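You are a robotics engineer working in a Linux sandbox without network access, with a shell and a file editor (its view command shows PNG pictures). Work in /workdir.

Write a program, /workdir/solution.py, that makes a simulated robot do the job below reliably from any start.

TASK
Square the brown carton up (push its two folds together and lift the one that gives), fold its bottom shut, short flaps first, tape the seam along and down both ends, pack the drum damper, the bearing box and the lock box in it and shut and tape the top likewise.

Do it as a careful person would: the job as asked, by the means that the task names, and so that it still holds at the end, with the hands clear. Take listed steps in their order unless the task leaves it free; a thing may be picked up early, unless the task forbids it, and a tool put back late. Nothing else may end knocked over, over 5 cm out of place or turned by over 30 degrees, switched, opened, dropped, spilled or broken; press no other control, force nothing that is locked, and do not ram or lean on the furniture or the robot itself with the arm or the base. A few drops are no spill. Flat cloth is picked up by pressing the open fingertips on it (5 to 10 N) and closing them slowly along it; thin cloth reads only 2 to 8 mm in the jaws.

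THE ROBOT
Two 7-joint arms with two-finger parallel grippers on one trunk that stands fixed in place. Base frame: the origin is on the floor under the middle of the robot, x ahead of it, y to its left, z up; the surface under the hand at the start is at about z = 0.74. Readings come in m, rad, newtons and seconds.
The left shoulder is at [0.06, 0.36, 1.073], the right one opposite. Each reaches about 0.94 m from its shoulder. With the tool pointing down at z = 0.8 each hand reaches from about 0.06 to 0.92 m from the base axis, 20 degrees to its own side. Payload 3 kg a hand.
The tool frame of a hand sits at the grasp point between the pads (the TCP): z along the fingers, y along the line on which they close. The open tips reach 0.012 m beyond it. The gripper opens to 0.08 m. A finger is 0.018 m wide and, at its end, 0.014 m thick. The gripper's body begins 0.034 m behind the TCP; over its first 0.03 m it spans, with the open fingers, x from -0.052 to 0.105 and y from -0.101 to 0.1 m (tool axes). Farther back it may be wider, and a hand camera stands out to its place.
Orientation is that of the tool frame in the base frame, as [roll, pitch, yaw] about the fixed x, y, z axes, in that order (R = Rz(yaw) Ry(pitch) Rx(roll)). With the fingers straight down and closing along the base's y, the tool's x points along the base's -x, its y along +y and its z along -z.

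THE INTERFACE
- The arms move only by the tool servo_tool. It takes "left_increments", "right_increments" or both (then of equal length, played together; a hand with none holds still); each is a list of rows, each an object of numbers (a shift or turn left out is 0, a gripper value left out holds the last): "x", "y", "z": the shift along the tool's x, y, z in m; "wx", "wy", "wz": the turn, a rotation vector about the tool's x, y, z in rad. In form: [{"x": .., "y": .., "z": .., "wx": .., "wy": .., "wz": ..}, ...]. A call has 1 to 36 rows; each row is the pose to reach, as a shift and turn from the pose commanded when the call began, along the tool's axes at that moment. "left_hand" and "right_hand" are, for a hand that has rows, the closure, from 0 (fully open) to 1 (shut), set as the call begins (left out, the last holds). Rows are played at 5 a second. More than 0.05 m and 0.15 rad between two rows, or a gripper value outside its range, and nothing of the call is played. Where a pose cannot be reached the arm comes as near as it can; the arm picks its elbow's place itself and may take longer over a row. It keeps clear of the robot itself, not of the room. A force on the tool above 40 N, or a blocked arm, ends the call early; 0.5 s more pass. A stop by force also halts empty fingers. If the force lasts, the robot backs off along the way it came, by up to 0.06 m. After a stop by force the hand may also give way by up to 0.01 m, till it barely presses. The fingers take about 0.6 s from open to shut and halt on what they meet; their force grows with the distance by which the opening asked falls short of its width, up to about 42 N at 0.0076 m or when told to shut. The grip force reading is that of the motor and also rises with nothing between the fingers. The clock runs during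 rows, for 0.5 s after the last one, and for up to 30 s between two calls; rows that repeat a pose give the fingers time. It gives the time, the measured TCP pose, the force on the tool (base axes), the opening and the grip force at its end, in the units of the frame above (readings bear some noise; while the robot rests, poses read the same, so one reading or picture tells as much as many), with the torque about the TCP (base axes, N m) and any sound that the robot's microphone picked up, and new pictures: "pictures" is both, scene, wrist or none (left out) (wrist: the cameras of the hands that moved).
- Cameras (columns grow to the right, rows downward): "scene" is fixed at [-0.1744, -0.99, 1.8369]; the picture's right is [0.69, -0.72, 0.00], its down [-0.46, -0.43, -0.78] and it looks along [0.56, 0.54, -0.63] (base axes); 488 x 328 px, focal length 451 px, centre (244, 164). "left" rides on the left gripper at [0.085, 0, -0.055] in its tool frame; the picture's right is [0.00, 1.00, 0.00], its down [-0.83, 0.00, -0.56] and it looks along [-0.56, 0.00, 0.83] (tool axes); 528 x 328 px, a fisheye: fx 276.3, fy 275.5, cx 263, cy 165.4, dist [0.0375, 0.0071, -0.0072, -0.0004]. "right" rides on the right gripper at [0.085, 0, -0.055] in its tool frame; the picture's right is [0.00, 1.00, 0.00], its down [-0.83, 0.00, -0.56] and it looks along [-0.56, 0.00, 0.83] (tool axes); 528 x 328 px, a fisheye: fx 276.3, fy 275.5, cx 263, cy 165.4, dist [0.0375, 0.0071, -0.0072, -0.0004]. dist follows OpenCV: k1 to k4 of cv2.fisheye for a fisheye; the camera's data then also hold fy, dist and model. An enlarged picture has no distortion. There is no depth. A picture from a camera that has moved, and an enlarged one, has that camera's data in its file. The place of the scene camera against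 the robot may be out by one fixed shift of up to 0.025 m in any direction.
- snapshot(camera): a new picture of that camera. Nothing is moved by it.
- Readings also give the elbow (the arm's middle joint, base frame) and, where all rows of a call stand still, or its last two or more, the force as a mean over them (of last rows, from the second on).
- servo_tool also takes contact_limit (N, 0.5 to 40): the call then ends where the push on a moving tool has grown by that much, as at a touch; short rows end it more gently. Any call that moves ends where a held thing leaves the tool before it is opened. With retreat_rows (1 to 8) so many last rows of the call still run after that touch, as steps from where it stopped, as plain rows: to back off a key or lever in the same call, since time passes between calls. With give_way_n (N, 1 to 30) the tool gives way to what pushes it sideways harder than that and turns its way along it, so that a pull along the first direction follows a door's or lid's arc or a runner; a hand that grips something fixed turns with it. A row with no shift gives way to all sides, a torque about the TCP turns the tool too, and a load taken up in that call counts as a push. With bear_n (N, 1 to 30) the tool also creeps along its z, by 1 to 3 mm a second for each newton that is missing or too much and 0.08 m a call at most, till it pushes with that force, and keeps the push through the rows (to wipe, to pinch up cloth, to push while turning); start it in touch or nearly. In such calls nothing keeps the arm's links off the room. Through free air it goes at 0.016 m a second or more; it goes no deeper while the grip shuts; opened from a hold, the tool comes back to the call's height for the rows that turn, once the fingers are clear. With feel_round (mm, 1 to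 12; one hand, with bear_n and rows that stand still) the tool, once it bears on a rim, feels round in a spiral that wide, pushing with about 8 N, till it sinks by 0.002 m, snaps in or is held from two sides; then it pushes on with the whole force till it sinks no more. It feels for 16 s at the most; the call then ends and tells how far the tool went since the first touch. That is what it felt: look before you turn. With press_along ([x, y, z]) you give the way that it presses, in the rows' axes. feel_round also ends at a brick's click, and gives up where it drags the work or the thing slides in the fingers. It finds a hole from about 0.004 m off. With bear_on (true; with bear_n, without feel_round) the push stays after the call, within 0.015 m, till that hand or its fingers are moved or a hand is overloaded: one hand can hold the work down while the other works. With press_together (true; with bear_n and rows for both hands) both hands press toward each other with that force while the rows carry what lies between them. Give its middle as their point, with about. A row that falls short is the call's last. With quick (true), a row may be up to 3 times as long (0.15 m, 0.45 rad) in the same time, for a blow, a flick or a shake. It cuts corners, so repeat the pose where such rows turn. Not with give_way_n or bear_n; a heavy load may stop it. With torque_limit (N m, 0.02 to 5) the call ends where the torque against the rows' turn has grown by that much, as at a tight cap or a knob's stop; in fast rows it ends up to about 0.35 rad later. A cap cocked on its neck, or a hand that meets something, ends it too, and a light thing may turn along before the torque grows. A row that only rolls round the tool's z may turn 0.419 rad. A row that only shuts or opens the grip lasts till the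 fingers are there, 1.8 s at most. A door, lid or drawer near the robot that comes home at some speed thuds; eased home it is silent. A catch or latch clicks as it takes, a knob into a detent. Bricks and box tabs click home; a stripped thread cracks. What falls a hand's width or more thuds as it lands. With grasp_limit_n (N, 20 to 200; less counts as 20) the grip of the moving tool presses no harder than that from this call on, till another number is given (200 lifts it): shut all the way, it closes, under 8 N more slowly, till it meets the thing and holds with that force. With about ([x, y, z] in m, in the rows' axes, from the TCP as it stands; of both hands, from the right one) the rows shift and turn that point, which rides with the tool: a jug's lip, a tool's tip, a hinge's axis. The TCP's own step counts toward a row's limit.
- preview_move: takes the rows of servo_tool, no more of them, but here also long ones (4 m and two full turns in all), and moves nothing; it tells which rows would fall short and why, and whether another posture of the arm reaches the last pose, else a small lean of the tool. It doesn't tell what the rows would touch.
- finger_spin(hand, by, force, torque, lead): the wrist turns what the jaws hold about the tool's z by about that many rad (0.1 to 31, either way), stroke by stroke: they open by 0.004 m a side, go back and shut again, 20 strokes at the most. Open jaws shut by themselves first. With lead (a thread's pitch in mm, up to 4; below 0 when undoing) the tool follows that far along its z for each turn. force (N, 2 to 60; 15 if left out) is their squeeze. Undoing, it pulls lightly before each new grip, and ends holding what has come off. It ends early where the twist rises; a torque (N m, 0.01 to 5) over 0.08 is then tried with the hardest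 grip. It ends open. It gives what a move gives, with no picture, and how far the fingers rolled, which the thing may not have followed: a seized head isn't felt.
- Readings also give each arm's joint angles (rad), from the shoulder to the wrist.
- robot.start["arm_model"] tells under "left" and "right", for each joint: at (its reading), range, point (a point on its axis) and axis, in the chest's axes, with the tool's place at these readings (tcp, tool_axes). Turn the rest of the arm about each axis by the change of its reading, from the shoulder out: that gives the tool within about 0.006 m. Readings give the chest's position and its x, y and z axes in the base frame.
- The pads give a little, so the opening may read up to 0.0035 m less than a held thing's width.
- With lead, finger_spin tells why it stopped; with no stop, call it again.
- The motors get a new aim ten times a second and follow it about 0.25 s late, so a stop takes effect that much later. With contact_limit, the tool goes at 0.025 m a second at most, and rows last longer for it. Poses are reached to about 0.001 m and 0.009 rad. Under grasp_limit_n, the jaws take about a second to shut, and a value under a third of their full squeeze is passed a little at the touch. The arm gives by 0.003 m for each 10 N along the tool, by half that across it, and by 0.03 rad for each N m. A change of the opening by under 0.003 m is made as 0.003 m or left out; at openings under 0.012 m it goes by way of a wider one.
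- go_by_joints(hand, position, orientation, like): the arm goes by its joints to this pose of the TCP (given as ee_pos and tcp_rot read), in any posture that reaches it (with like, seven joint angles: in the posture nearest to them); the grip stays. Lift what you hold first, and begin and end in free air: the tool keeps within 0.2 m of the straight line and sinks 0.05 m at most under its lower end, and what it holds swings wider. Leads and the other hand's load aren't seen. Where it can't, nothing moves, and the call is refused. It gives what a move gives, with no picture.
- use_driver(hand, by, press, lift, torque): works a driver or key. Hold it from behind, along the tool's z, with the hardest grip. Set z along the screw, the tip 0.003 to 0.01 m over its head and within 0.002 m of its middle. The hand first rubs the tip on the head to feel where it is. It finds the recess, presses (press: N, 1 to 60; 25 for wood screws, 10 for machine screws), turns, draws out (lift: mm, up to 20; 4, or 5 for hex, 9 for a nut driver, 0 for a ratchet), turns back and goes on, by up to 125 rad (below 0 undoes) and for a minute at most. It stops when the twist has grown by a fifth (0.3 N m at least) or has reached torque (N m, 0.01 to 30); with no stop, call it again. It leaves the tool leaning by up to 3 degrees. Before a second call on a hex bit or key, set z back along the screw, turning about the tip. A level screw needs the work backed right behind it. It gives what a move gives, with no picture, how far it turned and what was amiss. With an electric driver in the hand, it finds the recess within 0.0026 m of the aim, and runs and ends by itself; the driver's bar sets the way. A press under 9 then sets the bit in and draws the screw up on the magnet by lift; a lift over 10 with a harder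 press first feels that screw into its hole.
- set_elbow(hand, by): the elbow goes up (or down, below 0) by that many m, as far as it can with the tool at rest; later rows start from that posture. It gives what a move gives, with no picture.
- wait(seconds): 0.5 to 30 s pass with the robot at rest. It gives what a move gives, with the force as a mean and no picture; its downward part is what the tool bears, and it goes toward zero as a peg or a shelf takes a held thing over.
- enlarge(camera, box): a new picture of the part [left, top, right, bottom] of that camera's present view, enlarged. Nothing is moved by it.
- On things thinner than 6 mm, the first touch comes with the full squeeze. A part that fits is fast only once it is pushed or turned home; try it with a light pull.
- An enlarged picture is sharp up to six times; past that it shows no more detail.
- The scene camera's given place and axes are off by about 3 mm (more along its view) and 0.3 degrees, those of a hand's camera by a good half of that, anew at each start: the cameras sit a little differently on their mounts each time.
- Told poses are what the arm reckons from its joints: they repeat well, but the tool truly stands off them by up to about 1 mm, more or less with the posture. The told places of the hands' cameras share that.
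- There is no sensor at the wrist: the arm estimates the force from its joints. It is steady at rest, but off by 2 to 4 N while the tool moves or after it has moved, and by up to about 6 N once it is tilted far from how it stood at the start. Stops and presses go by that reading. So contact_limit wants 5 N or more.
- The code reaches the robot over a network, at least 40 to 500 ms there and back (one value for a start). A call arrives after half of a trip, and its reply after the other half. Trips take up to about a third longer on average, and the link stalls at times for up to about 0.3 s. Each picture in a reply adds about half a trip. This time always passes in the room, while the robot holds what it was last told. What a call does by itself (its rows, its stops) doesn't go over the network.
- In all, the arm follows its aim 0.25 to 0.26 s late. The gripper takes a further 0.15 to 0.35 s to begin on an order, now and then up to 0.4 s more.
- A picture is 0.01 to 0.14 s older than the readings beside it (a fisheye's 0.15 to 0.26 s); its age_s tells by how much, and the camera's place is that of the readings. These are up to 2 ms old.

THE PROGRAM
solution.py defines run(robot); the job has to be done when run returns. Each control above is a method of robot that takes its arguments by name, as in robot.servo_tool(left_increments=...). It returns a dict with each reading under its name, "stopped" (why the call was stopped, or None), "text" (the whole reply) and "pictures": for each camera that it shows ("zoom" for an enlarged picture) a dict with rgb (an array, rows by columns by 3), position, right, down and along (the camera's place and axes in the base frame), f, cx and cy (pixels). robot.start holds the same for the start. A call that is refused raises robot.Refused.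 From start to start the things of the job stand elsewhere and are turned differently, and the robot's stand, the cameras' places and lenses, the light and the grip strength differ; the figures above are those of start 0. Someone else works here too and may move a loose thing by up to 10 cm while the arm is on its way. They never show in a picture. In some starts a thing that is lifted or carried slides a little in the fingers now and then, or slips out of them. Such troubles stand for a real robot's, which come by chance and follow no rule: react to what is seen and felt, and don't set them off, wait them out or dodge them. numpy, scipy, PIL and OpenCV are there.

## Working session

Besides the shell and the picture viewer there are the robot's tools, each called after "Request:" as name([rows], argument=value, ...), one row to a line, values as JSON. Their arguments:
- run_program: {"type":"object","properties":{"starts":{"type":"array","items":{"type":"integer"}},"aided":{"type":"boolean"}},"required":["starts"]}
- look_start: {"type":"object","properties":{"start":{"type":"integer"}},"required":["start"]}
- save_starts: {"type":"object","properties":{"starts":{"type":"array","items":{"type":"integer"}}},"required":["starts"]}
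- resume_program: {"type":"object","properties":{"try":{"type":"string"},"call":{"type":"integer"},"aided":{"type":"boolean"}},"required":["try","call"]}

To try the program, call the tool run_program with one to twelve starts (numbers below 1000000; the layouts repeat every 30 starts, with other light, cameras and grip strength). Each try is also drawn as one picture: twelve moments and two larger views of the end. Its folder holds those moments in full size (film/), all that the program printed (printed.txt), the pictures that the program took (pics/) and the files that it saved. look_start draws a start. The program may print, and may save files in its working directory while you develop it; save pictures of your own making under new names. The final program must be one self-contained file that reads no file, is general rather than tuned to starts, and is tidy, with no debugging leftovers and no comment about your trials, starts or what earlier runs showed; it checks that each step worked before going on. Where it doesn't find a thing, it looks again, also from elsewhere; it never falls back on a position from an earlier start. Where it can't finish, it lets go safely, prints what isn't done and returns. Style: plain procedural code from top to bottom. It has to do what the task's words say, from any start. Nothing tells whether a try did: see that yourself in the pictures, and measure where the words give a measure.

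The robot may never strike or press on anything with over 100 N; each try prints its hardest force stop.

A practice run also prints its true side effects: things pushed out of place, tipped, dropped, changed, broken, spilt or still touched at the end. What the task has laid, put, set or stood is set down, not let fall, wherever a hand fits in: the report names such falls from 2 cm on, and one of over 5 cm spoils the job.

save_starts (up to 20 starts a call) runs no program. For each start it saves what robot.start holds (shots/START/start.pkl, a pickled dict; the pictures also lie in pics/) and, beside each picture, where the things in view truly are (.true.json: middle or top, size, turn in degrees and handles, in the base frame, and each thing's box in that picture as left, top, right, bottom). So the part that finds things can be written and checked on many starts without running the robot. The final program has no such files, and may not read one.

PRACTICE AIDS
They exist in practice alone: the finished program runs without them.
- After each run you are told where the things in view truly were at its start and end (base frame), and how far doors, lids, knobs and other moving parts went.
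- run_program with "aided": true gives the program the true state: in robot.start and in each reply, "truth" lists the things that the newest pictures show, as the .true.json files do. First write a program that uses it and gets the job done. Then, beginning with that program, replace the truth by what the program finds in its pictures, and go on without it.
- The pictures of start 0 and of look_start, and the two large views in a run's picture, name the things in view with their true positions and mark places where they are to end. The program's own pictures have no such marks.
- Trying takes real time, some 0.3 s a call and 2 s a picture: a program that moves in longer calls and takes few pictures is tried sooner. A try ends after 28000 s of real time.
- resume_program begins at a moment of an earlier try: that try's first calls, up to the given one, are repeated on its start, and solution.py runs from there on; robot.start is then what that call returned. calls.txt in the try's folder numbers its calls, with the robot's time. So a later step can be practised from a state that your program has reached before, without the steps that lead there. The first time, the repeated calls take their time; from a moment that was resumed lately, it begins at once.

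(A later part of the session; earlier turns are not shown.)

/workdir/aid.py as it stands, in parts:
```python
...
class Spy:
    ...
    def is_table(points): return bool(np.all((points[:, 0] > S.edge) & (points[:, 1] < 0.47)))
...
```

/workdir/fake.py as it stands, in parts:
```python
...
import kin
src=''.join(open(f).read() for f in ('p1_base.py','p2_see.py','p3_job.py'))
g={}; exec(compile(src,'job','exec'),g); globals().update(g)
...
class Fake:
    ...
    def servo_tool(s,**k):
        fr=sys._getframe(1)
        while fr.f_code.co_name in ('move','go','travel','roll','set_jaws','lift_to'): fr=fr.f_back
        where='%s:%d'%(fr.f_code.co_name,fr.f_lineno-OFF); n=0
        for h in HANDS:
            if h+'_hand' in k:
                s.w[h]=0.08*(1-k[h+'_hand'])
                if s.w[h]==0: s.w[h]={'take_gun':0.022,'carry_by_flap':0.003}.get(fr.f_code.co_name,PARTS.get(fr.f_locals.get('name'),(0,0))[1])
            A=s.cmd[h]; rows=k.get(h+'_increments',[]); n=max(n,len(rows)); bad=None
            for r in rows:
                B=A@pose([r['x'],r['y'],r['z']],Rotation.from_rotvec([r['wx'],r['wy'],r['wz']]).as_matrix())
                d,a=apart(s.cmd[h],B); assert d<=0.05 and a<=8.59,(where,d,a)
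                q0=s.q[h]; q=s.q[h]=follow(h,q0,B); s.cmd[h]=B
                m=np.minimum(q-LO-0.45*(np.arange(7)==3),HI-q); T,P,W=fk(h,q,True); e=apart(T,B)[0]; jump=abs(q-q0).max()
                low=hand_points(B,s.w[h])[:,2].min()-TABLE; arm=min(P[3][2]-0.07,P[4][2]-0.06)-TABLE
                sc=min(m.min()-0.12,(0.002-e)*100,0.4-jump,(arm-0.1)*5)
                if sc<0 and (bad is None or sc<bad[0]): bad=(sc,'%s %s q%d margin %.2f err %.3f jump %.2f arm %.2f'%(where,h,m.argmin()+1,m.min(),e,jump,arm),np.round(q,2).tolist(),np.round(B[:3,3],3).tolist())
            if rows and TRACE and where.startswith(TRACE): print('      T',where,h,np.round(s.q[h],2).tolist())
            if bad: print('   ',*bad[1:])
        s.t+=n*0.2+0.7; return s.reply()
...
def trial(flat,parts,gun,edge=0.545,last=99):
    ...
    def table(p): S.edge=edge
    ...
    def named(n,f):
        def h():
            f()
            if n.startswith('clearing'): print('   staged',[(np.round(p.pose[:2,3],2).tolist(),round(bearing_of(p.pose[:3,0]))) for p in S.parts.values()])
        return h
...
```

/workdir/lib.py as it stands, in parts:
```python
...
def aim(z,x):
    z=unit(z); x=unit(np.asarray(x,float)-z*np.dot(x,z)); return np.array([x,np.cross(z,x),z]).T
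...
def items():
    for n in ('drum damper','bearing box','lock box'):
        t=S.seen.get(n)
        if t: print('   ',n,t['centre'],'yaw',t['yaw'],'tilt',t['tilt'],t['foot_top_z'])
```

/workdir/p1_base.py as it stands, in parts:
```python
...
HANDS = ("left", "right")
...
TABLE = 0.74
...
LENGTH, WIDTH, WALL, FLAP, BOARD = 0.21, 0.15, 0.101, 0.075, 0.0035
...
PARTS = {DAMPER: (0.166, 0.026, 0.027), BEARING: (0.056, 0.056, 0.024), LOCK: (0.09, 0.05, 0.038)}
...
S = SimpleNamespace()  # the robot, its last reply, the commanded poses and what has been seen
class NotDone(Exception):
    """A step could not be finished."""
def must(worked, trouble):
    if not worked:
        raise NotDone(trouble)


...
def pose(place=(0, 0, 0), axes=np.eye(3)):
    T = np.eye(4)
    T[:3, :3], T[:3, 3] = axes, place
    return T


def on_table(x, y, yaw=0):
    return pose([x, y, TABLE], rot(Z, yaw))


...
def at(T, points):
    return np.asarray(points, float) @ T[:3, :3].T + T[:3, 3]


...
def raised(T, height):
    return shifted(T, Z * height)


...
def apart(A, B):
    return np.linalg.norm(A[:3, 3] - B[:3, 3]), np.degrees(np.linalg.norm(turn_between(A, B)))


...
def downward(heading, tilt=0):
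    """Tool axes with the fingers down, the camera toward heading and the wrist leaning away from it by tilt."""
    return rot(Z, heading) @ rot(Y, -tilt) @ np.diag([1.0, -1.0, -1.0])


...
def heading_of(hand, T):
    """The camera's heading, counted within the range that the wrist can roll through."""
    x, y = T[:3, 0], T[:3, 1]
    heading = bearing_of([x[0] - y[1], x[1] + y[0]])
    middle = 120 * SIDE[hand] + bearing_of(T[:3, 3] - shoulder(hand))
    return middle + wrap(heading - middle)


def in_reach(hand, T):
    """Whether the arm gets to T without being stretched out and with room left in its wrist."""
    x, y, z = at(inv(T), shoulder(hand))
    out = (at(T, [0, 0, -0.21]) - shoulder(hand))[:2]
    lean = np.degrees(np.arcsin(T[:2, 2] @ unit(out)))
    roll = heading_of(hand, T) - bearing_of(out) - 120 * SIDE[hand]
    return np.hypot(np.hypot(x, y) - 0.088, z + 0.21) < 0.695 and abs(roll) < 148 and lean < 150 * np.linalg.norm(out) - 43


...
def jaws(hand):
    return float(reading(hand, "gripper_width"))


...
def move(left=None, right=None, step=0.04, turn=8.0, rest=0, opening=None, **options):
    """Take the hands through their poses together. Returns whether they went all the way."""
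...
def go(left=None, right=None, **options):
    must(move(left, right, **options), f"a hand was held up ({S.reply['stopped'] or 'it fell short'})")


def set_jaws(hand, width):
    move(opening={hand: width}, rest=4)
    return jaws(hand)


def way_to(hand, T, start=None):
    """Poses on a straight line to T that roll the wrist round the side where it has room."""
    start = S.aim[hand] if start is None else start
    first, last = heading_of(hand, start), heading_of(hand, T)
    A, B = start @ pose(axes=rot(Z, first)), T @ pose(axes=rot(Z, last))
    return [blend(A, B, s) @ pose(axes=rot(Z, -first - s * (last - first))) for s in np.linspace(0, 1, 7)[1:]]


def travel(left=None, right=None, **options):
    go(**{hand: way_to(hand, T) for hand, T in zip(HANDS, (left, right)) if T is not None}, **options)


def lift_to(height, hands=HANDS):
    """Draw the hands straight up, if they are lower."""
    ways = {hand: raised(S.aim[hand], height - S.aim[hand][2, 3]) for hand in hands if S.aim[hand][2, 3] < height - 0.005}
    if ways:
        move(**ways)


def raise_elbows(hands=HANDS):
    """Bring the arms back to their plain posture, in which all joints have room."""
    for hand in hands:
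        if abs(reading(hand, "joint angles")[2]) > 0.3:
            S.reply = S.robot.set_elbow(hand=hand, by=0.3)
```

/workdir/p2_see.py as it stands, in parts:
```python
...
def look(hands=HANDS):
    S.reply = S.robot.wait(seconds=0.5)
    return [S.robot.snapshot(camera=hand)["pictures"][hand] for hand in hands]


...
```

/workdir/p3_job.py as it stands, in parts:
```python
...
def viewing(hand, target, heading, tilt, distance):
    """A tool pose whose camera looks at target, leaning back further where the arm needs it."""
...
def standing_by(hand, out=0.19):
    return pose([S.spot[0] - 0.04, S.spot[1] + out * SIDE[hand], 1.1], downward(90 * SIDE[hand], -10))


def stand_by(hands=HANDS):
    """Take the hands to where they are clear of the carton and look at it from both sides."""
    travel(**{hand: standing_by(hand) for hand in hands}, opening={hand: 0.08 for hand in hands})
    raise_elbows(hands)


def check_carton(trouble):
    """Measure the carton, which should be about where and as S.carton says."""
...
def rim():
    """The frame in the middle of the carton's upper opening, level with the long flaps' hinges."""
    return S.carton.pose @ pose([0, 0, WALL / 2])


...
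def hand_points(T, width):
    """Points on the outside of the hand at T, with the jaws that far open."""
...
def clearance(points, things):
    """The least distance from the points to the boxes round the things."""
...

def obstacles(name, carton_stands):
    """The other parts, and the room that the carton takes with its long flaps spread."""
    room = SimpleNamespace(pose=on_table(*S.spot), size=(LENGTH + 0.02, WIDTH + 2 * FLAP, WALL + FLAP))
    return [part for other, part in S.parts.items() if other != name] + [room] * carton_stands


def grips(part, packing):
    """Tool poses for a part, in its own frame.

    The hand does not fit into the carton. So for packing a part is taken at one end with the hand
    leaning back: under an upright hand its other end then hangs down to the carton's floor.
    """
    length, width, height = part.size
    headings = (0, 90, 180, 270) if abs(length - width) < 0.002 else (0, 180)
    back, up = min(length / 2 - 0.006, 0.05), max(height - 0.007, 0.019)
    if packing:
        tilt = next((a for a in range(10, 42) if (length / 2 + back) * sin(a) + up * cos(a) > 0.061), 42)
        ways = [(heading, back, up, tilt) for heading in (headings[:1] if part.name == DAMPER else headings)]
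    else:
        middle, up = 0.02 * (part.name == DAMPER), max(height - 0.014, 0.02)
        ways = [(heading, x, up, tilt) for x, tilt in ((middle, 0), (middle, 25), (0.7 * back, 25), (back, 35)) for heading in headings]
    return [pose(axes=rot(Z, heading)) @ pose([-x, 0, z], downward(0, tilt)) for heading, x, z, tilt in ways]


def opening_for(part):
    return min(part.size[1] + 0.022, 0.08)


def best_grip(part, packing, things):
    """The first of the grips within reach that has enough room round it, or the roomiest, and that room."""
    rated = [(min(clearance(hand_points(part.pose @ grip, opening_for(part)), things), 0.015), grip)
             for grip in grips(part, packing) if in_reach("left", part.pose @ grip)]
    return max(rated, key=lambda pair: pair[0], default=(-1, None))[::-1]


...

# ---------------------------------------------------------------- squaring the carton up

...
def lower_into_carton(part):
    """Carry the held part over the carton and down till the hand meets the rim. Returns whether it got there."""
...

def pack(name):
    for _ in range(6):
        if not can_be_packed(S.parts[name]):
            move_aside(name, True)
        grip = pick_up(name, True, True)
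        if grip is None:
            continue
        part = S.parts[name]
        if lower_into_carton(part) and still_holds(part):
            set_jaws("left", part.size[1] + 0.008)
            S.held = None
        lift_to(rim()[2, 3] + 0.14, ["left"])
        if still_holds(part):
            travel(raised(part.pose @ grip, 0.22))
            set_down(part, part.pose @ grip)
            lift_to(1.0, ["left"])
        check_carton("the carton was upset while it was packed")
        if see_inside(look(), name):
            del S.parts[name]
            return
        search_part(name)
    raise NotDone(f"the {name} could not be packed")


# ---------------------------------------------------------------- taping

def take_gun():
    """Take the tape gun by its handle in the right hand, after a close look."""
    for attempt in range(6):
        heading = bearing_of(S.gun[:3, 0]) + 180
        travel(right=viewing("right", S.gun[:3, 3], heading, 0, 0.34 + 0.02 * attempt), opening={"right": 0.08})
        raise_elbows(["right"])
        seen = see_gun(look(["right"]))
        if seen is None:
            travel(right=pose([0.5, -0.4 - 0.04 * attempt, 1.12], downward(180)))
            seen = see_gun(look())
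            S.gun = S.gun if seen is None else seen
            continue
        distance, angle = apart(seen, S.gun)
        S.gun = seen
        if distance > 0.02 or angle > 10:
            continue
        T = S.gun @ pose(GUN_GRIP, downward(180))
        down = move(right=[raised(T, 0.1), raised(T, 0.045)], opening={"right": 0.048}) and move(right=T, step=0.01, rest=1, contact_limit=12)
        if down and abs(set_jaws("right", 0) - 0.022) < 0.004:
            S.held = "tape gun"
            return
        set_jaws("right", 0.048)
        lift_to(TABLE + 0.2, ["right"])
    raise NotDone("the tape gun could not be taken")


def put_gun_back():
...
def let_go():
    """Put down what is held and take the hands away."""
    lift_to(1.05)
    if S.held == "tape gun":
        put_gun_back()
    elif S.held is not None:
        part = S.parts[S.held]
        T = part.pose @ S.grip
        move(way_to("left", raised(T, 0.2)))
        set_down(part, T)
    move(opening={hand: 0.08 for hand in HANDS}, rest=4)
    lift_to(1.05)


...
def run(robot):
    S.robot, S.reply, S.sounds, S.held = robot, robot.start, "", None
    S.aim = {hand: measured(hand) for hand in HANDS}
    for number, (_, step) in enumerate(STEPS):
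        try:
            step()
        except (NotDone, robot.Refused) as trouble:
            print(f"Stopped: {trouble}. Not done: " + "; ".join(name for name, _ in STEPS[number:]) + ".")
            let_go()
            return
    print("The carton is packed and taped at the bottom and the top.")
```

```bash
cd /workdir && python3 fake.py 0p 1p 6p 10p 12p 18p 19p 2>&1 | cut -c1-190
```

```text
start 0p
   staged [([0.73, 0.31], 0), ([0.64, 0.19], 45), ([0.79, 0.19], 0)]
    lower_into_carton:493 left q6 margin 0.68 err 0.000 jump 0.41 arm 0.35 [0.63, 0.18, -0.41, 2.2, -1.12, 0.11, -1.34] [0.664, 0.167, 1.015]
    stand_by:36 left q6 margin 0.87 err 0.000 jump 0.40 arm 0.38 [0.62, 0.2, -0.09, 2.09, -0.75, 0.3, -0.44] [0.629, 0.014, 1.041]
    lower_into_carton:493 left q7 margin 0.05 err 0.000 jump 0.25 arm 0.35 [0.62, 0.36, -0.21, 1.94, 2.4, 0.07, -3.6] [0.681, 0.142, 0.976]
    lower_into_carton:493 left q2 margin 0.00 err 0.099 jump 0.27 arm 0.21 [1.96, 1.73, -1.53, 1.91, 1.84, 0.34, -3.63] [0.651, 0.013, 0.976]
    lower_into_carton:494 left q7 margin 0.00 err 0.031 jump 0.01 arm 0.01 [1.72, 1.71, -1.06, 1.96, 0.77, -0.5, -3.65] [0.641, -0.035, 0.806]
    pack:507 left q7 margin 0.00 err 0.031 jump 0.00 arm 0.01 [1.72, 1.71, -1.06, 1.96, 0.77, -0.5, -3.65] [0.641, -0.035, 0.806]
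    pack:509 left q7 margin 0.00 err 0.024 jump 0.06 arm 0.04 [1.76, 1.71, -1.11, 1.99, 0.77, -0.45, -3.65] [0.641, -0.035, 0.844]
    stand_by:36 left q7 margin 0.04 err 0.000 jump 0.04 arm 0.13 [1.86, 1.68, -1.3, 2.04, 0.78, -0.25, -3.61] [0.64, -0.03, 0.963]
    lower_into_carton:493 left q2 margin 0.03 err 0.000 jump 0.61 arm 0.22 [1.86, 1.7, -1.53, 1.84, -0.39, 0.01, 0.53] [0.641, -0.126, 0.972]
    lower_into_carton:494 left q2 margin 0.00 err 0.000 jump 0.01 arm 0.13 [1.8, 1.73, -1.38, 1.66, -0.85, 0.21, 1.03] [0.641, -0.126, 0.852]
    pack:507 left q2 margin 0.00 err 0.000 jump 0.00 arm 0.08 [1.75, 1.73, -1.29, 1.57, -0.95, 0.31, 1.13] [0.641, -0.126, 0.802]
    pack:509 left q2 margin 0.05 err 0.000 jump 0.06 arm 0.12 [1.78, 1.67, -1.33, 1.63, -0.98, 0.26, 1.11] [0.641, -0.126, 0.841]
The carton is packed and taped at the bottom and the top.
   time 243
start 1p
    pick_up:161 left q7 margin 0.06 err 0.000 jump 0.12 arm 0.28 [-0.03, 0.83, 0.27, 1.37, -0.06, 0.65, -3.59] [0.842, 0.209, 0.912]
    pick_up:172 left q7 margin 0.00 err 0.000 jump 0.05 arm 0.16 [-0.05, 1.01, 0.29, 1.39, -0.06, 0.38, -3.65] [0.84, 0.21, 0.804]
    pick_up:173 left q7 margin 0.00 err 0.000 jump 0.00 arm 0.12 [-0.05, 1.1, 0.29, 1.34, -0.08, 0.34, -3.65] [0.84, 0.21, 0.764]
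    pick_up:174 left q7 margin 0.00 err 0.000 jump 0.00 arm 0.12 [-0.05, 1.1, 0.29, 1.34, -0.08, 0.34, -3.65] [0.84, 0.21, 0.764]
    move_aside:206 left q7 margin 0.01 err 0.000 jump 0.06 arm 0.15 [-0.06, 1.04, 0.3, 1.38, -0.07, 0.37, -3.64] [0.84, 0.21, 0.791]
   staged [([0.73, 0.34], 0), ([0.7, 0.22], 0), ([0.85, 0.22], 0)]
    lower_into_carton:493 left q2 margin 0.00 err 0.000 jump 0.12 arm 0.19 [1.85, 1.73, -1.5, 1.81, -0.58, 0.04, 0.59] [0.641, -0.12, 0.933]
    lower_into_carton:494 left q2 margin 0.00 err 0.000 jump 0.02 arm 0.17 [1.83, 1.72, -1.46, 1.76, -0.75, 0.1, 0.76] [0.641, -0.12, 0.899]
    pack:507 left q2 margin 0.01 err 0.000 jump 0.00 arm 0.12 [1.8, 1.72, -1.37, 1.66, -0.9, 0.21, 0.92] [0.641, -0.12, 0.845]
    pack:509 left q2 margin 0.05 err 0.000 jump 0.05 arm 0.16 [1.81, 1.67, -1.4, 1.71, -0.92, 0.17, 0.9] [0.641, -0.12, 0.883]
    lower_into_carton:493 left q7 margin 0.06 err 0.000 jump 0.18 arm 0.35 [0.84, 0.39, -0.36, 1.91, 2.49, 0.05, -3.59] [0.667, 0.098, 0.976]
    lower_into_carton:493 left q2 margin 0.00 err 0.098 jump 0.28 arm 0.21 [1.97, 1.73, -1.53, 1.91, 1.84, 0.34, -3.63] [0.648, 0.001, 0.976]
    lower_into_carton:494 left q7 margin 0.00 err 0.031 jump 0.01 arm 0.01 [1.72, 1.71, -1.06, 1.96, 0.77, -0.5, -3.65] [0.641, -0.035, 0.806]
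    pack:507 left q7 margin 0.00 err 0.031 jump 0.00 arm 0.01 [1.72, 1.71, -1.06, 1.96, 0.77, -0.5, -3.65] [0.641, -0.035, 0.806]
    pack:509 left q7 margin 0.00 err 0.024 jump 0.06 arm 0.04 [1.76, 1.71, -1.12, 1.99, 0.77, -0.44, -3.65] [0.641, -0.035, 0.844]
    stand_by:36 left q7 margin 0.04 err 0.000 jump 0.04 arm 0.13 [1.86, 1.68, -1.3, 2.04, 0.78, -0.25, -3.61] [0.64, -0.03, 0.963]
    lower_into_carton:493 left q2 margin 0.02 err 0.000 jump 0.61 arm 0.21 [1.86, 1.71, -1.53, 1.85, -0.32, 0.01, 0.47] [0.641, -0.126, 0.972]
    lower_into_carton:494 left q2 margin 0.01 err 0.000 jump 0.01 arm 0.13 [1.8, 1.72, -1.38, 1.67, -0.84, 0.2, 1.02] [0.641, -0.126, 0.857]
    pack:507 left q2 margin 0.01 err 0.000 jump 0.00 arm 0.08 [1.75, 1.72, -1.28, 1.57, -0.96, 0.32, 1.13] [0.641, -0.126, 0.802]
    pack:509 left q2 margin 0.06 err 0.000 jump 0.06 arm 0.12 [1.77, 1.67, -1.32, 1.63, -0.99, 0.27, 1.12] [0.641, -0.126, 0.841]
The carton is packed and taped at the bottom and the top.
   time 222
start 6p
    pick_up:172 left q7 margin 0.06 err 0.000 jump 0.06 arm 0.28 [0.4, 0.72, -0.01, 1.54, 0.17, 0.61, -3.58] [0.759, 0.061, 0.902]
   staged [([0.73, 0.31], 0), ([0.73, 0.4], 0), ([0.79, 0.18], -11)]
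    lower_into_carton:493 left q6 margin 0.70 err 0.000 jump 0.41 arm 0.35 [0.56, 0.18, -0.34, 2.2, -1.15, 0.12, -1.32] [0.664, 0.167, 1.015]
    stand_by:36 left q6 margin 0.88 err 0.000 jump 0.40 arm 0.38 [0.54, 0.2, -0.02, 2.09, -0.78, 0.31, -0.42] [0.629, 0.014, 1.041]
    lower_into_carton:494 left q5 margin 0.60 err 0.000 jump 0.00 arm 0.09 [0.89, 0.89, -0.12, 1.84, -2.26, 1.23, -1.83] [0.641, -0.035, 0.806]
    pack:507 left q5 margin 0.60 err 0.000 jump 0.00 arm 0.09 [0.89, 0.89, -0.12, 1.84, -2.26, 1.23, -1.83] [0.641, -0.035, 0.806]
    lower_into_carton:493 left q2 margin 0.01 err 0.000 jump 0.74 arm 0.21 [1.86, 1.72, -1.53, 1.85, -0.28, 0.01, 0.43] [0.641, -0.126, 0.972]
    lower_into_carton:494 left q2 margin 0.00 err 0.000 jump 0.01 arm 0.13 [1.8, 1.73, -1.39, 1.67, -0.83, 0.2, 1.02] [0.641, -0.126, 0.857]
    pack:507 left q2 margin 0.00 err 0.000 jump 0.00 arm 0.08 [1.75, 1.72, -1.29, 1.57, -0.95, 0.31, 1.13] [0.641, -0.126, 0.802]
    pack:509 left q2 margin 0.05 err 0.000 jump 0.06 arm 0.12 [1.78, 1.67, -1.33, 1.63, -0.98, 0.26, 1.11] [0.641, -0.126, 0.841]
The carton is packed and taped at the bottom and the top.
   time 195
start 10p
   staged [([0.73, 0.37], 0), ([0.82, 0.25], 0), ([0.69, 0.23], -33)]
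    lower_into_carton:493 left q6 margin 0.56 err 0.000 jump 0.49 arm 0.36 [1.01, 0.24, -0.86, 2.18, -1.39, -0.01, -0.96] [0.662, 0.179, 1.015]
    lower_into_carton:493 left q7 margin 0.00 err 0.023 jump 0.04 arm 0.05 [1.79, 1.72, -1.16, 2.01, 0.78, -0.41, -3.65] [0.641, -0.035, 0.866]
    lower_into_carton:494 left q7 margin 0.00 err 0.031 jump 0.30 arm 0.01 [1.73, 1.72, -1.06, 1.96, 0.78, -0.49, -3.65] [0.641, -0.035, 0.806]
    pack:507 left q7 margin 0.00 err 0.030 jump 0.00 arm 0.01 [1.73, 1.72, -1.06, 1.96, 0.78, -0.49, -3.65] [0.641, -0.035, 0.806]
    pack:509 left q7 margin 0.00 err 0.023 jump 0.06 arm 0.04 [1.77, 1.72, -1.12, 1.99, 0.78, -0.44, -3.65] [0.641, -0.035, 0.844]
    stand_by:36 left q7 margin 0.04 err 0.000 jump 0.04 arm 0.13 [1.86, 1.68, -1.3, 2.04, 0.78, -0.25, -3.61] [0.64, -0.03, 0.963]
    pick_up:160 left q7 margin 0.02 err 0.000 jump 0.25 arm 0.36 [-0.12, 0.26, 0.32, 2.07, 0.1, 0.5, -3.62] [0.692, 0.229, 0.99]
    pick_up:161 left q7 margin 0.02 err 0.000 jump 0.03 arm 0.34 [-0.12, 0.29, 0.32, 2.07, 0.1, 0.47, -3.62] [0.692, 0.229, 0.977]
    pick_up:172 left q7 margin 0.01 err 0.000 jump 0.04 arm 0.27 [-0.11, 0.41, 0.31, 2.12, 0.08, 0.3, -3.64] [0.686, 0.233, 0.903]
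    pick_up:173 left q7 margin 0.01 err 0.000 jump 0.00 arm 0.13 [-0.18, 0.69, 0.32, 2.18, -0.04, -0.05, -3.64] [0.657, 0.251, 0.771]
    pick_up:174 left q7 margin 0.01 err 0.000 jump 0.00 arm 0.13 [-0.18, 0.69, 0.32, 2.18, -0.04, -0.05, -3.64] [0.657, 0.251, 0.771]
    lower_into_carton:493 left q2 margin 0.03 err 0.000 jump 1.13 arm 0.18 [1.86, 1.7, -1.44, 1.92, 0.26, -0.09, -0.2] [0.641, -0.105, 0.972]
    lower_into_carton:494 left q2 margin 0.00 err 0.000 jump 0.01 arm 0.13 [1.8, 1.73, -1.39, 1.67, -0.83, 0.19, 1.02] [0.641, -0.126, 0.857]
    pack:507 left q2 margin 0.00 err 0.000 jump 0.00 arm 0.08 [1.75, 1.73, -1.29, 1.57, -0.95, 0.31, 1.13] [0.641, -0.126, 0.802]
    pack:509 left q2 margin 0.05 err 0.000 jump 0.06 arm 0.12 [1.78, 1.68, -1.33, 1.63, -0.98, 0.26, 1.11] [0.641, -0.126, 0.841]
The carton is packed and taped at the bottom and the top.
   time 204
start 12p
    pick_up:173 left q7 margin 0.25 err 0.000 jump 0.00 arm 0.08 [0.26, 1.23, 0.07, 1.13, 0.11, 0.17, -3.4] [0.864, 0.106, 0.764]
    pick_up:174 left q7 margin 0.25 err 0.000 jump 0.00 arm 0.08 [0.26, 1.23, 0.07, 1.13, 0.11, 0.17, -3.4] [0.864, 0.106, 0.764]
    set_down:190 left q6 margin 0.41 err 0.000 jump 0.05 arm 0.10 [0.54, 0.88, -0.25, 1.88, 0.3, -0.17, -3.02] [0.746, 0.19, 0.779]
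    set_down:191 left q6 margin 0.39 err 0.000 jump 0.01 arm 0.08 [0.53, 0.92, -0.24, 1.86, 0.3, -0.19, -3.02] [0.746, 0.19, 0.763]
    set_down:192 left q6 margin 0.39 err 0.000 jump 0.00 arm 0.08 [0.53, 0.92, -0.24, 1.86, 0.3, -0.19, -3.02] [0.746, 0.19, 0.763]
   staged [([0.73, 0.31], 0), ([0.73, 0.4], 0), ([0.79, 0.19], 0)]
    lower_into_carton:493 left q6 margin 0.68 err 0.000 jump 0.41 arm 0.35 [0.67, 0.18, -0.46, 2.21, -1.1, 0.1, -1.35] [0.664, 0.167, 1.015]
    stand_by:36 left q6 margin 0.87 err 0.000 jump 0.40 arm 0.38 [0.66, 0.2, -0.14, 2.1, -0.74, 0.29, -0.45] [0.629, 0.014, 1.041]
    lower_into_carton:494 left q5 margin 0.66 err 0.000 jump 0.00 arm 0.09 [1.0, 0.91, -0.24, 1.83, -2.2, 1.17, -1.78] [0.641, -0.035, 0.806]
    pack:507 left q5 margin 0.66 err 0.000 jump 0.00 arm 0.09 [1.0, 0.91, -0.24, 1.83, -2.2, 1.17, -1.78] [0.641, -0.035, 0.806]
    lower_into_carton:493 left q2 margin 0.01 err 0.000 jump 0.61 arm 0.21 [1.86, 1.72, -1.52, 1.85, -0.26, 0.0, 0.42] [0.641, -0.126, 0.972]
    lower_into_carton:494 left q2 margin 0.00 err 0.000 jump 0.01 arm 0.13 [1.8, 1.72, -1.38, 1.66, -0.85, 0.21, 1.03] [0.641, -0.126, 0.852]
    pack:507 left q2 margin 0.00 err 0.000 jump 0.00 arm 0.08 [1.75, 1.72, -1.28, 1.57, -0.95, 0.31, 1.13] [0.641, -0.126, 0.802]
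    pack:509 left q2 margin 0.05 err 0.000 jump 0.06 arm 0.12 [1.77, 1.67, -1.32, 1.63, -0.98, 0.27, 1.12] [0.641, -0.126, 0.841]
The carton is packed and taped at the bottom and the top.
   time 210
start 18p
   staged [([0.6, 0.34], 90), ([0.73, 0.34], 0), ([0.75, 0.21], -23)]
    lower_into_carton:493 left q7 margin 0.07 err 0.000 jump 0.40 arm 0.35 [0.6, 0.34, -0.21, 1.96, 2.36, 0.09, -3.57] [0.681, 0.156, 0.976]
    lower_into_carton:493 left q2 margin 0.00 err 0.098 jump 0.27 arm 0.21 [1.96, 1.73, -1.53, 1.92, 1.86, 0.34, -3.65] [0.651, 0.016, 0.976]
    lower_into_carton:494 left q7 margin 0.00 err 0.031 jump 0.01 arm 0.01 [1.72, 1.71, -1.06, 1.96, 0.77, -0.5, -3.65] [0.641, -0.035, 0.806]
    pack:507 left q7 margin 0.00 err 0.031 jump 0.00 arm 0.01 [1.72, 1.71, -1.06, 1.96, 0.77, -0.5, -3.65] [0.641, -0.035, 0.806]
    pack:509 left q7 margin 0.00 err 0.024 jump 0.06 arm 0.04 [1.76, 1.71, -1.11, 1.99, 0.77, -0.45, -3.65] [0.641, -0.035, 0.844]
    stand_by:36 left q7 margin 0.04 err 0.000 jump 0.04 arm 0.13 [1.86, 1.68, -1.3, 2.04, 0.78, -0.25, -3.61] [0.64, -0.03, 0.963]
    lower_into_carton:493 left q2 margin 0.02 err 0.000 jump 0.92 arm 0.18 [1.85, 1.71, -1.44, 1.91, 0.28, -0.08, -0.21] [0.645, -0.106, 0.972]
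    lower_into_carton:494 left q2 margin 0.00 err 0.000 jump 0.01 arm 0.13 [1.8, 1.72, -1.39, 1.67, -0.84, 0.2, 1.02] [0.641, -0.126, 0.857]
    pack:507 left q2 margin 0.00 err 0.000 jump 0.00 arm 0.08 [1.75, 1.72, -1.28, 1.57, -0.95, 0.31, 1.13] [0.641, -0.126, 0.802]
    pack:509 left q2 margin 0.05 err 0.000 jump 0.06 arm 0.12 [1.78, 1.67, -1.33, 1.63, -0.98, 0.27, 1.11] [0.641, -0.126, 0.841]
The carton is packed and taped at the bottom and the top.
   time 209
start 19p
Stopped: the lock box is out of reach. Not done: clearing a place to work on; squaring the carton up; packing the drum damper; packing the bearing box; packing the lock box.
   time 28
```

```bash
cd /workdir && python3 - <<'E'
s=open('p1_base.py').read()
s=s.replace("abs(roll) < 148","abs(roll) < 138"); open('p1_base.py','w').write(s)
s=open('p3_job.py').read()
old=s[s.index("def obstacles("):s.index("def grips(")]
new='''def obstacles(name, standing):
    """The other parts and the carton: still flat, or standing on the work spot with its long flaps spread."""
    carton = SimpleNamespace(pose=S.flat, size=(WALL + 2 * FLAP, LENGTH + WIDTH, 2 * BOARD))
    if standing:
        carton = SimpleNamespace(pose=on_table(*S.spot), size=(LENGTH + 0.02, WIDTH + 2 * FLAP, WALL + FLAP))
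    return [part for other, part in S.parts.items() if other != name] + [carton]


'''
s=s.replace(old,new)
old=s[s.index("def best_grip("):s.index("# ---------------------------------------------------------------- squaring")]
new='''def best_grip(hand, part, packing, things):
    """The first of the grips within reach that has enough room round it, or the roomiest, and that room."""
    rated = [(grip, min(clearance(hand_points(part.pose @ grip, opening_for(part)), things), 0.012))
             for grip in grips(part, packing) if in_reach(hand, part.pose @ grip)]
    return max(rated, key=lambda pair: pair[1], default=(None, -0.03))


def footprint(part, margin=0.0):
    x, y = np.array(part.size[:2]) / 2 + margin
    return at(part.pose, [(a, b, 0.005) for a in np.linspace(-x, x, 7) for b in (-y, 0, y)])


def is_ready(part):
    """Whether the part lies left of where the carton is worked on, and so that it can be taken for packing."""
    return footprint(part)[:, 1].min() > S.spot[1] + 0.2 and best_grip("left", part, True, obstacles(part.name, True))[1] > 0.005


def free_place(hand, part, grip, standing):
    """The best place for the part to wait at; if the hand reaches none, one from which the left hand can take it on."""
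    things, rated = obstacles(part.name, standing), []
    for x in np.arange(S.edge + 0.06, 0.86, 0.03):
        for y in np.arange(S.spot[1] + 0.12, 0.5, 0.03):
            for yaw in (0, 45, 90):
                there = SimpleNamespace(name=part.name, size=part.size, pose=on_table(x, y, yaw))
                if is_table(footprint(there, 0.025)) and in_reach(hand, there.pose @ grip):
                    room = min(clearance(footprint(there), things) / 4, clearance(hand_points(there.pose @ grip, opening_for(part)), things), 0.012)
                    if room > 0.003:
                        rated.append((is_ready(there), room - 0.01 * np.hypot(x - 0.72, y - 0.3) - 1e-5 * yaw, there.pose))
    must(rated, f"there is no free place for the {part.name}")
    return max(rated, key=lambda entry: entry[:2])[2]


def search_part(name):
    """Look for a part all over the table."""
    lift_to(1.0)
    stand_by(["right"])
    for x, y, heading in ((0.55, 0.2, 180), (0.62, 0.36, 180), (0.62, 0.1, 90), (0.5, 0.05, 180)):
        travel(pose([x, y, 1.1], downward(heading)), opening={"left": 0.08})
        part = see_part(look(), name)
        if part is not None:
            S.parts[name] = part
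            return
    raise NotDone(f"the {name} is not to be seen")


def pick_up(hand, name, packing, standing):
    """Take a part, after a close look. Returns False if that has to be planned anew."""
    part = S.parts[name]
    grip = best_grip(hand, part, packing, obstacles(name, standing))[0]
    must(grip is not None, f"the {name} is out of reach")
    view = viewing(hand, part.pose[:3, 3], heading_of(hand, part.pose @ grip), 20, 0.26)
    if standing:
        travel(**{hand: raised(view, max(0, 0.99 - view[2, 3]))})
    travel(**{hand: view}, opening={hand: 0.08})
    raise_elbows([hand])
    seen = see_part(look([hand]), name, part)
    if seen is None:
        search_part(name)
        return False
    S.parts[name] = seen
    distance, angle = apart(seen.pose, part.pose)
    if distance > 0.02 or angle > 12 or seen.size != part.size:
        return False
    T = seen.pose @ grip
    down = (move(**{hand: way_to(hand, raised(T, 0.09)) + [raised(T, 0.04)]}, opening={hand: opening_for(part)})
            and move(**{hand: T}, step=0.01, rest=1, contact_limit=12))
    if down and abs(set_jaws(hand, 0) - part.size[1]) < 0.006:
        S.held = SimpleNamespace(hand=hand, part=seen, grip=grip)
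        return True
    set_jaws(hand, opening_for(part))
    lift_to(TABLE + 0.14, [hand])
    return False


def still_held():
    if S.held is not None and jaws(S.held.hand) < S.held.part.size[1] - 0.008:
        S.held = None
    return S.held is not None


def set_down(place, height):
    """Carry the held part to a place at that height above it and lower it till it stands on the table."""
    hand, part, T = S.held.hand, S.held.part, place @ S.held.grip
    start = raised(S.aim[hand], max(0, T[2, 3] + height - S.aim[hand][2, 3]))
    go(**{hand: [start] + way_to(hand, raised(T, height), start)}, rest=1)
    if still_held():
        move(**{hand: raised(T, 0.015)})
        move(**{hand: raised(T, -0.001)}, step=0.005, rest=1, contact_limit=8)
        set_jaws(hand, opening_for(part))
        part.pose, S.held = place, None
        lift_to(TABLE + max(height, 0.14), [hand])
    else:
        search_part(part.name)


def make_ready(name, standing):
    """Move a part till it is ready; the right hand fetches what lies too far off for the left."""
    for _ in range(7):
        part = S.parts[name]
        if is_ready(part):
            return
        hand = "right" if best_grip("left", part, False, obstacles(name, standing))[0] is None else "left"
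        other = HANDS[hand == "left"]
        travel(**{other: standing_by(other, 0.36)})
        if pick_up(hand, name, False, standing):
            set_down(free_place(hand, S.held.part, S.held.grip, standing), 0.055)
    raise NotDone(f"the {name} could not be moved aside")


def clear_work_spot():
    for name in sorted(PARTS, key=lambda name: S.parts[name].pose[1, 3]):
        make_ready(name, False)


'''
s=s.replace(old,new)
old=s[s.index("def pack(name):"):s.index("# ---------------------------------------------------------------- taping")]
new='''def pack(name):
    for _ in range(6):
        make_ready(name, True)
        if not pick_up("left", name, True, True):
            continue
        part = S.held.part
        if lower_into_carton(part) and still_held():
            set_jaws("left", part.size[1] + 0.008)
            S.held = None
        lift_to(rim()[2, 3] + 0.14, ["left"])
        if still_held():
            set_down(part.pose, 0.24)
        check_carton("the carton was upset while it was packed")
        if see_inside(look(), name):
            del S.parts[name]
            return
        search_part(name)
    raise NotDone(f"the {name} could not be packed")


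'''
s=s.replace(old,new)
s=s.replace('''            S.held = "tape gun"
''','''            S.taping = True
''').replace('''    set_jaws("right", 0.048)
    S.held = None
''','''    set_jaws("right", 0.048)
    S.taping = False
''')
old=s[s.index("    if S.held == \"tape gun\":"):s.index("    move(opening={hand: 0.08 for hand in HANDS}, rest=4)")]
s=s.replace(old,'''    try:
        if S.taping:
            put_gun_back()
        if still_held():
            set_down(S.held.part.pose, 0.24)
    except NotDone as trouble:
        print(f"While letting go: {trouble}.")
''')
s=s.replace('S.robot, S.reply, S.sounds, S.held = robot, robot.start, "", None','S.robot, S.reply, S.sounds, S.held, S.taping = robot, robot.start, "", None, False')
open('p3_job.py','w').write(s)
s=open('fake.py').read()
s=s.replace("        def h():\n","        def h():\n            if last!=99 and n.startswith('packing'): S.carton=SimpleNamespace(pose=pose([0.66,-0.08,0.7925]),shear=0,short=0,long=[-70,-70],lower=90)\n")
s=s.replace("(arm-0.1)*5","(arm-0.06)*5")
open('fake.py','w').write(s)
E
time python3 fake.py 0p 1p 6p 10p 12p 18p 19p 2>&1 | cut -c1-190
```

```text
start 0p
   staged [([0.73, 0.31], 0), ([0.73, 0.4], 0), ([0.73, 0.22], 0)]
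The carton is packed and taped at the bottom and the top.
   time 210
start 1p
Stopped: the lock box is out of reach. Not done: clearing a place to work on; squaring the carton up; packing the drum damper; packing the bearing box; packing the lock box.
   time 51
start 6p
Stopped: the drum damper is out of reach. Not done: clearing a place to work on; squaring the carton up; packing the drum damper; packing the bearing box; packing the lock box.
   time 7
start 10p
   staged [([0.73, 0.34], 0), ([0.82, 0.25], 45), ([0.69, 0.23], -33)]
The carton is packed and taped at the bottom and the top.
   time 195
start 12p
   staged [([0.73, 0.31], 0), ([0.73, 0.4], 0), ([0.76, 0.22], 0)]
The carton is packed and taped at the bottom and the top.
   time 212
start 18p
   staged [([0.73, 0.43], 0), ([0.73, 0.34], 0), ([0.75, 0.21], -23)]
    pick_up:171 left q7 margin 0.00 err 0.000 jump 0.06 arm 0.17 [-0.01, 0.59, -0.05, 2.13, 0.47, 0.09, -3.65] [0.675, 0.43, 0.8]
    pick_up:172 left q7 margin 0.00 err 0.000 jump 0.02 arm 0.16 [-0.03, 0.61, -0.03, 2.13, 0.46, 0.08, -3.65] [0.675, 0.43, 0.792]
    pick_up:173 left q7 margin 0.00 err 0.000 jump 0.00 arm 0.13 [-0.07, 0.7, 0.02, 2.09, 0.44, 0.02, -3.65] [0.675, 0.43, 0.76]
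    lower_into_carton:491 left q7 margin 0.02 err 0.000 jump 0.07 arm 0.16 [-0.04, 0.62, -0.02, 2.12, 0.44, 0.07, -3.63] [0.675, 0.43, 0.788]
The carton is packed and taped at the bottom and the top.
   time 202
start 19p
    set_down:193 left q6 margin 0.05 err 0.000 jump 0.07 arm 0.14 [0.62, 0.98, -0.78, 1.94, -1.02, -0.52, -1.71] [0.705, 0.31, 0.775]
    set_down:194 left q6 margin 0.03 err 0.000 jump 0.01 arm 0.12 [0.63, 1.03, -0.78, 1.92, -0.97, -0.54, -1.73] [0.705, 0.31, 0.759]
    set_down:195 left q6 margin 0.03 err 0.000 jump 0.00 arm 0.12 [0.63, 1.03, -0.78, 1.92, -0.97, -0.54, -1.73] [0.705, 0.31, 0.759]
    set_down:197 left q6 margin 0.08 err 0.000 jump 0.10 arm 0.15 [0.62, 0.94, -0.78, 1.95, -1.07, -0.5, -1.69] [0.705, 0.31, 0.789]
    make_ready:210 left q5 margin 0.00 err 0.083 jump 0.11 arm 0.44 [-0.18, 0.19, 0.25, 1.92, -2.86, -0.57, 1.47] [0.62, 0.28, 1.1]
    pick_up:160 left q5 margin 0.00 err 0.077 jump 0.23 arm 0.43 [0.05, 0.22, 0.04, 1.9, -2.86, -0.57, 1.41] [0.623, 0.264, 1.084]
    pick_up:171 left q5 margin 0.00 err 0.054 jump 0.08 arm 0.25 [0.54, 0.81, -0.21, 1.47, -2.86, -0.57, 0.91] [0.66, 0.09, 0.85]
    pick_up:172 left q5 margin 0.00 err 0.048 jump 0.02 arm 0.20 [0.53, 0.94, -0.19, 1.38, -2.86, -0.57, 0.92] [0.66, 0.09, 0.792]
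    pick_up:173 left q5 margin 0.00 err 0.046 jump 0.00 arm 0.17 [0.52, 1.02, -0.18, 1.32, -2.86, -0.57, 0.92] [0.66, 0.09, 0.76]
    set_down:191 left q5 margin 0.00 err 0.052 jump 0.00 arm 0.22 [0.05, 0.9, -0.19, 1.4, -2.86, -0.57, 1.31] [0.725, 0.4, 0.815]
    set_down:193 left q5 margin 0.00 err 0.050 jump 0.04 arm 0.20 [0.04, 0.95, -0.19, 1.36, -2.86, -0.57, 1.31] [0.725, 0.4, 0.795]
    set_down:194 left q5 margin 0.00 err 0.049 jump 0.01 arm 0.18 [0.04, 1.0, -0.18, 1.32, -2.86, -0.57, 1.31] [0.725, 0.4, 0.771]
    set_down:195 left q5 margin 0.00 err 0.048 jump 0.00 arm 0.17 [0.03, 1.03, -0.18, 1.3, -2.86, -0.57, 1.31] [0.725, 0.4, 0.759]
    set_down:197 left q5 margin 0.00 err 0.059 jump 0.06 arm 0.27 [0.07, 0.77, -0.22, 1.49, -2.86, -0.57, 1.3] [0.725, 0.4, 0.88]
   staged [([0.76, 0.31], 0), ([0.73, 0.4], 0), ([0.7, 0.22], 0)]
    find_flat_carton:224 left q5 margin 0.00 err 0.069 jump 0.07 arm 0.33 [0.09, 0.63, -0.25, 1.57, -2.86, -0.57, 1.29] [0.725, 0.4, 0.95]
    find_flat_carton:226 left q5 margin 0.00 err 0.083 jump 0.04 arm 0.45 [0.38, 0.36, 0.1, 1.66, -2.86, -0.57, 1.85] [0.62, 0.02, 1.1]
    slide_flat_carton:256 left q5 margin 0.00 err 0.094 jump 0.05 arm 0.23 [0.79, 1.03, -0.09, 1.12, -2.86, -0.57, 2.03] [0.599, -0.205, 0.819]
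    slide_flat_carton:257 left q5 margin 0.00 err 0.092 jump 0.04 arm 0.21 [0.79, 1.07, -0.08, 1.09, -2.86, -0.57, 2.03] [0.599, -0.205, 0.803]
    slide_flat_carton:259 left q6 margin 0.00 err 0.090 jump 0.00 arm 0.17 [0.91, 1.19, -0.29, 1.02, -2.63, -0.57, 2.03] [0.599, -0.205, 0.756]
    slide_flat_carton:260 left q6 margin 0.00 err 0.090 jump 0.00 arm 0.17 [0.92, 1.19, -0.3, 1.02, -2.63, -0.57, 2.03] [0.599, -0.205, 0.756]
    slide_flat_carton:261 left q5 margin 0.00 err 0.056 jump 0.02 arm 0.19 [0.76, 1.01, -0.23, 1.28, -2.86, -0.57, 2.08] [0.625, -0.035, 0.786]
    find_flat_carton:224 left q5 margin 0.00 err 0.074 jump 0.06 arm 0.33 [0.83, 0.68, -0.3, 1.49, -2.86, -0.57, 2.08] [0.625, -0.035, 0.95]
    find_flat_carton:226 left q5 margin 0.00 err 0.083 jump 0.08 arm 0.45 [0.43, 0.36, 0.05, 1.66, -2.86, -0.57, 1.89] [0.62, 0.02, 1.1]
    lift_fold:290 left q5 margin 0.00 err 0.079 jump 0.04 arm 0.43 [0.44, 0.39, 0.04, 1.65, -2.86, -0.57, 1.88] [0.623, 0.022, 1.078]
    lift_fold:291 left q5 margin 0.00 err 0.046 jump 0.04 arm 0.21 [0.42, 0.92, -0.01, 1.34, -2.86, -0.57, 1.79] [0.66, 0.049, 0.814]
    lift_fold:292 left q5 margin 0.00 err 0.042 jump 0.01 arm 0.17 [0.42, 1.05, -0.01, 1.24, -2.86, -0.57, 1.79] [0.66, 0.047, 0.759]
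    lift_fold:295 left q5 margin 0.00 err 0.043 jump 0.00 arm 0.16 [0.43, 1.07, -0.01, 1.23, -2.86, -0.57, 1.79] [0.66, 0.043, 0.753]
    lift_fold:296 left q5 margin 0.00 err 0.045 jump 0.00 arm 0.16 [0.45, 1.08, -0.02, 1.2, -2.86, -0.57, 1.82] [0.66, 0.027, 0.753]
    lift_fold:296 left q5 margin 0.00 err 0.045 jump 0.00 arm 0.16 [0.46, 1.08, -0.02, 1.2, -2.86, -0.57, 1.82] [0.66, 0.023, 0.753]
    lift_fold:297 left q5 margin 0.00 err 0.045 jump 0.00 arm 0.16 [0.45, 1.08, -0.02, 1.2, -2.86, -0.57, 1.82] [0.66, 0.024, 0.753]
    lift_fold:302 left q5 margin 0.00 err 0.044 jump 0.00 arm 0.16 [0.44, 1.08, -0.02, 1.21, -2.86, -0.57, 1.81] [0.66, 0.031, 0.753]
    lift_fold:303 left q5 margin 0.00 err 0.049 jump 0.08 arm 0.29 [0.24, 0.66, 0.01, 1.6, -2.86, -0.57, 1.63] [0.66, 0.156, 0.903]
    stand_by:36 left q5 margin 0.00 err 0.081 jump 0.05 arm 0.45 [0.22, 0.28, 0.13, 1.78, -2.86, -0.57, 1.74] [0.62, 0.11, 1.1]
    pick_up:159 left q5 margin 0.00 err 0.077 jump 0.16 arm 0.44 [0.28, 0.3, 0.03, 1.77, -2.86, -0.57, 1.59] [0.631, 0.127, 1.091]
    pick_up:160 left q5 margin 0.00 err 0.035 jump 0.02 arm 0.38 [0.25, 0.66, -0.28, 1.39, -2.86, -0.57, -0.12] [0.757, 0.31, 0.977]
    pick_up:171 left q5 margin 0.00 err 0.023 jump 0.02 arm 0.31 [0.22, 0.79, -0.25, 1.33, -2.86, -0.57, -0.11] [0.748, 0.31, 0.902]
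    pick_up:172 left q5 margin 0.00 err 0.002 jump 0.02 arm 0.22 [0.21, 0.96, -0.23, 1.29, -2.86, -0.57, -0.1] [0.705, 0.31, 0.792]
    pick_up:173 left q5 margin 0.00 err 0.000 jump 0.00 arm 0.18 [0.2, 1.04, -0.22, 1.23, -2.86, -0.56, -0.1] [0.705, 0.31, 0.76]
    lower_into_carton:491 left q5 margin 0.00 err 0.087 jump 0.03 arm 0.35 [0.83, 0.68, -0.23, 1.41, -2.86, -0.58, 0.33] [0.62, -0.107, 0.982]
    lower_into_carton:492 left q5 margin 0.00 err 0.074 jump 0.01 arm 0.26 [0.8, 0.9, -0.2, 1.29, -2.86, -0.58, 0.34] [0.62, -0.107, 0.866]
    pack:503 left q5 margin 0.00 err 0.070 jump 0.00 arm 0.21 [0.79, 1.0, -0.19, 1.21, -2.86, -0.58, 0.35] [0.62, -0.107, 0.812]
    pack:505 left q5 margin 0.00 err 0.088 jump 0.06 arm 0.35 [0.83, 0.68, -0.23, 1.41, -2.86, -0.58, 0.33] [0.62, -0.107, 0.983]
    stand_by:36 left q5 margin 0.00 err 0.086 jump 0.08 arm 0.36 [0.81, 0.66, -0.23, 1.44, -2.86, -0.58, 0.41] [0.62, -0.095, 0.989]
    pick_up:159 left q5 margin 0.00 err 0.082 jump 0.12 arm 0.43 [0.49, 0.32, -0.28, 1.79, -2.86, -0.58, 1.62] [0.646, 0.183, 1.073]
    pick_up:160 left q5 margin 0.00 err 0.073 jump 0.25 arm 0.36 [0.41, 0.62, -0.51, 1.55, -2.86, -0.58, 1.6] [0.725, 0.402, 0.977]
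    pick_up:171 left q5 margin 0.00 err 0.069 jump 0.06 arm 0.22 [0.7, 1.05, -0.78, 1.45, -2.86, -0.58, 1.81] [0.725, 0.378, 0.849]
    pick_up:172 left q5 margin 0.00 err 0.068 jump 0.23 arm 0.15 [0.64, 1.2, -0.72, 1.34, -2.86, -0.58, 1.87] [0.725, 0.378, 0.775]
    pick_up:173 left q5 margin 0.00 err 0.068 jump 0.00 arm 0.13 [0.63, 1.22, -0.71, 1.32, -2.86, -0.58, 1.89] [0.725, 0.378, 0.759]
    lower_into_carton:491 left q7 margin 0.00 err 0.126 jump 0.09 arm 0.27 [0.91, 0.71, -0.7, 1.78, -1.57, -0.58, 2.08] [0.705, -0.068, 0.982]
    lower_into_carton:492 left q7 margin 0.00 err 0.103 jump 0.02 arm 0.19 [0.61, 0.78, -0.27, 1.73, -1.62, -0.31, 2.08] [0.705, -0.068, 0.866]
The carton is packed and taped at the bottom and the top.
   time 224
real	0m12.392s
user	0m12.414s
sys	0m0.080s
```

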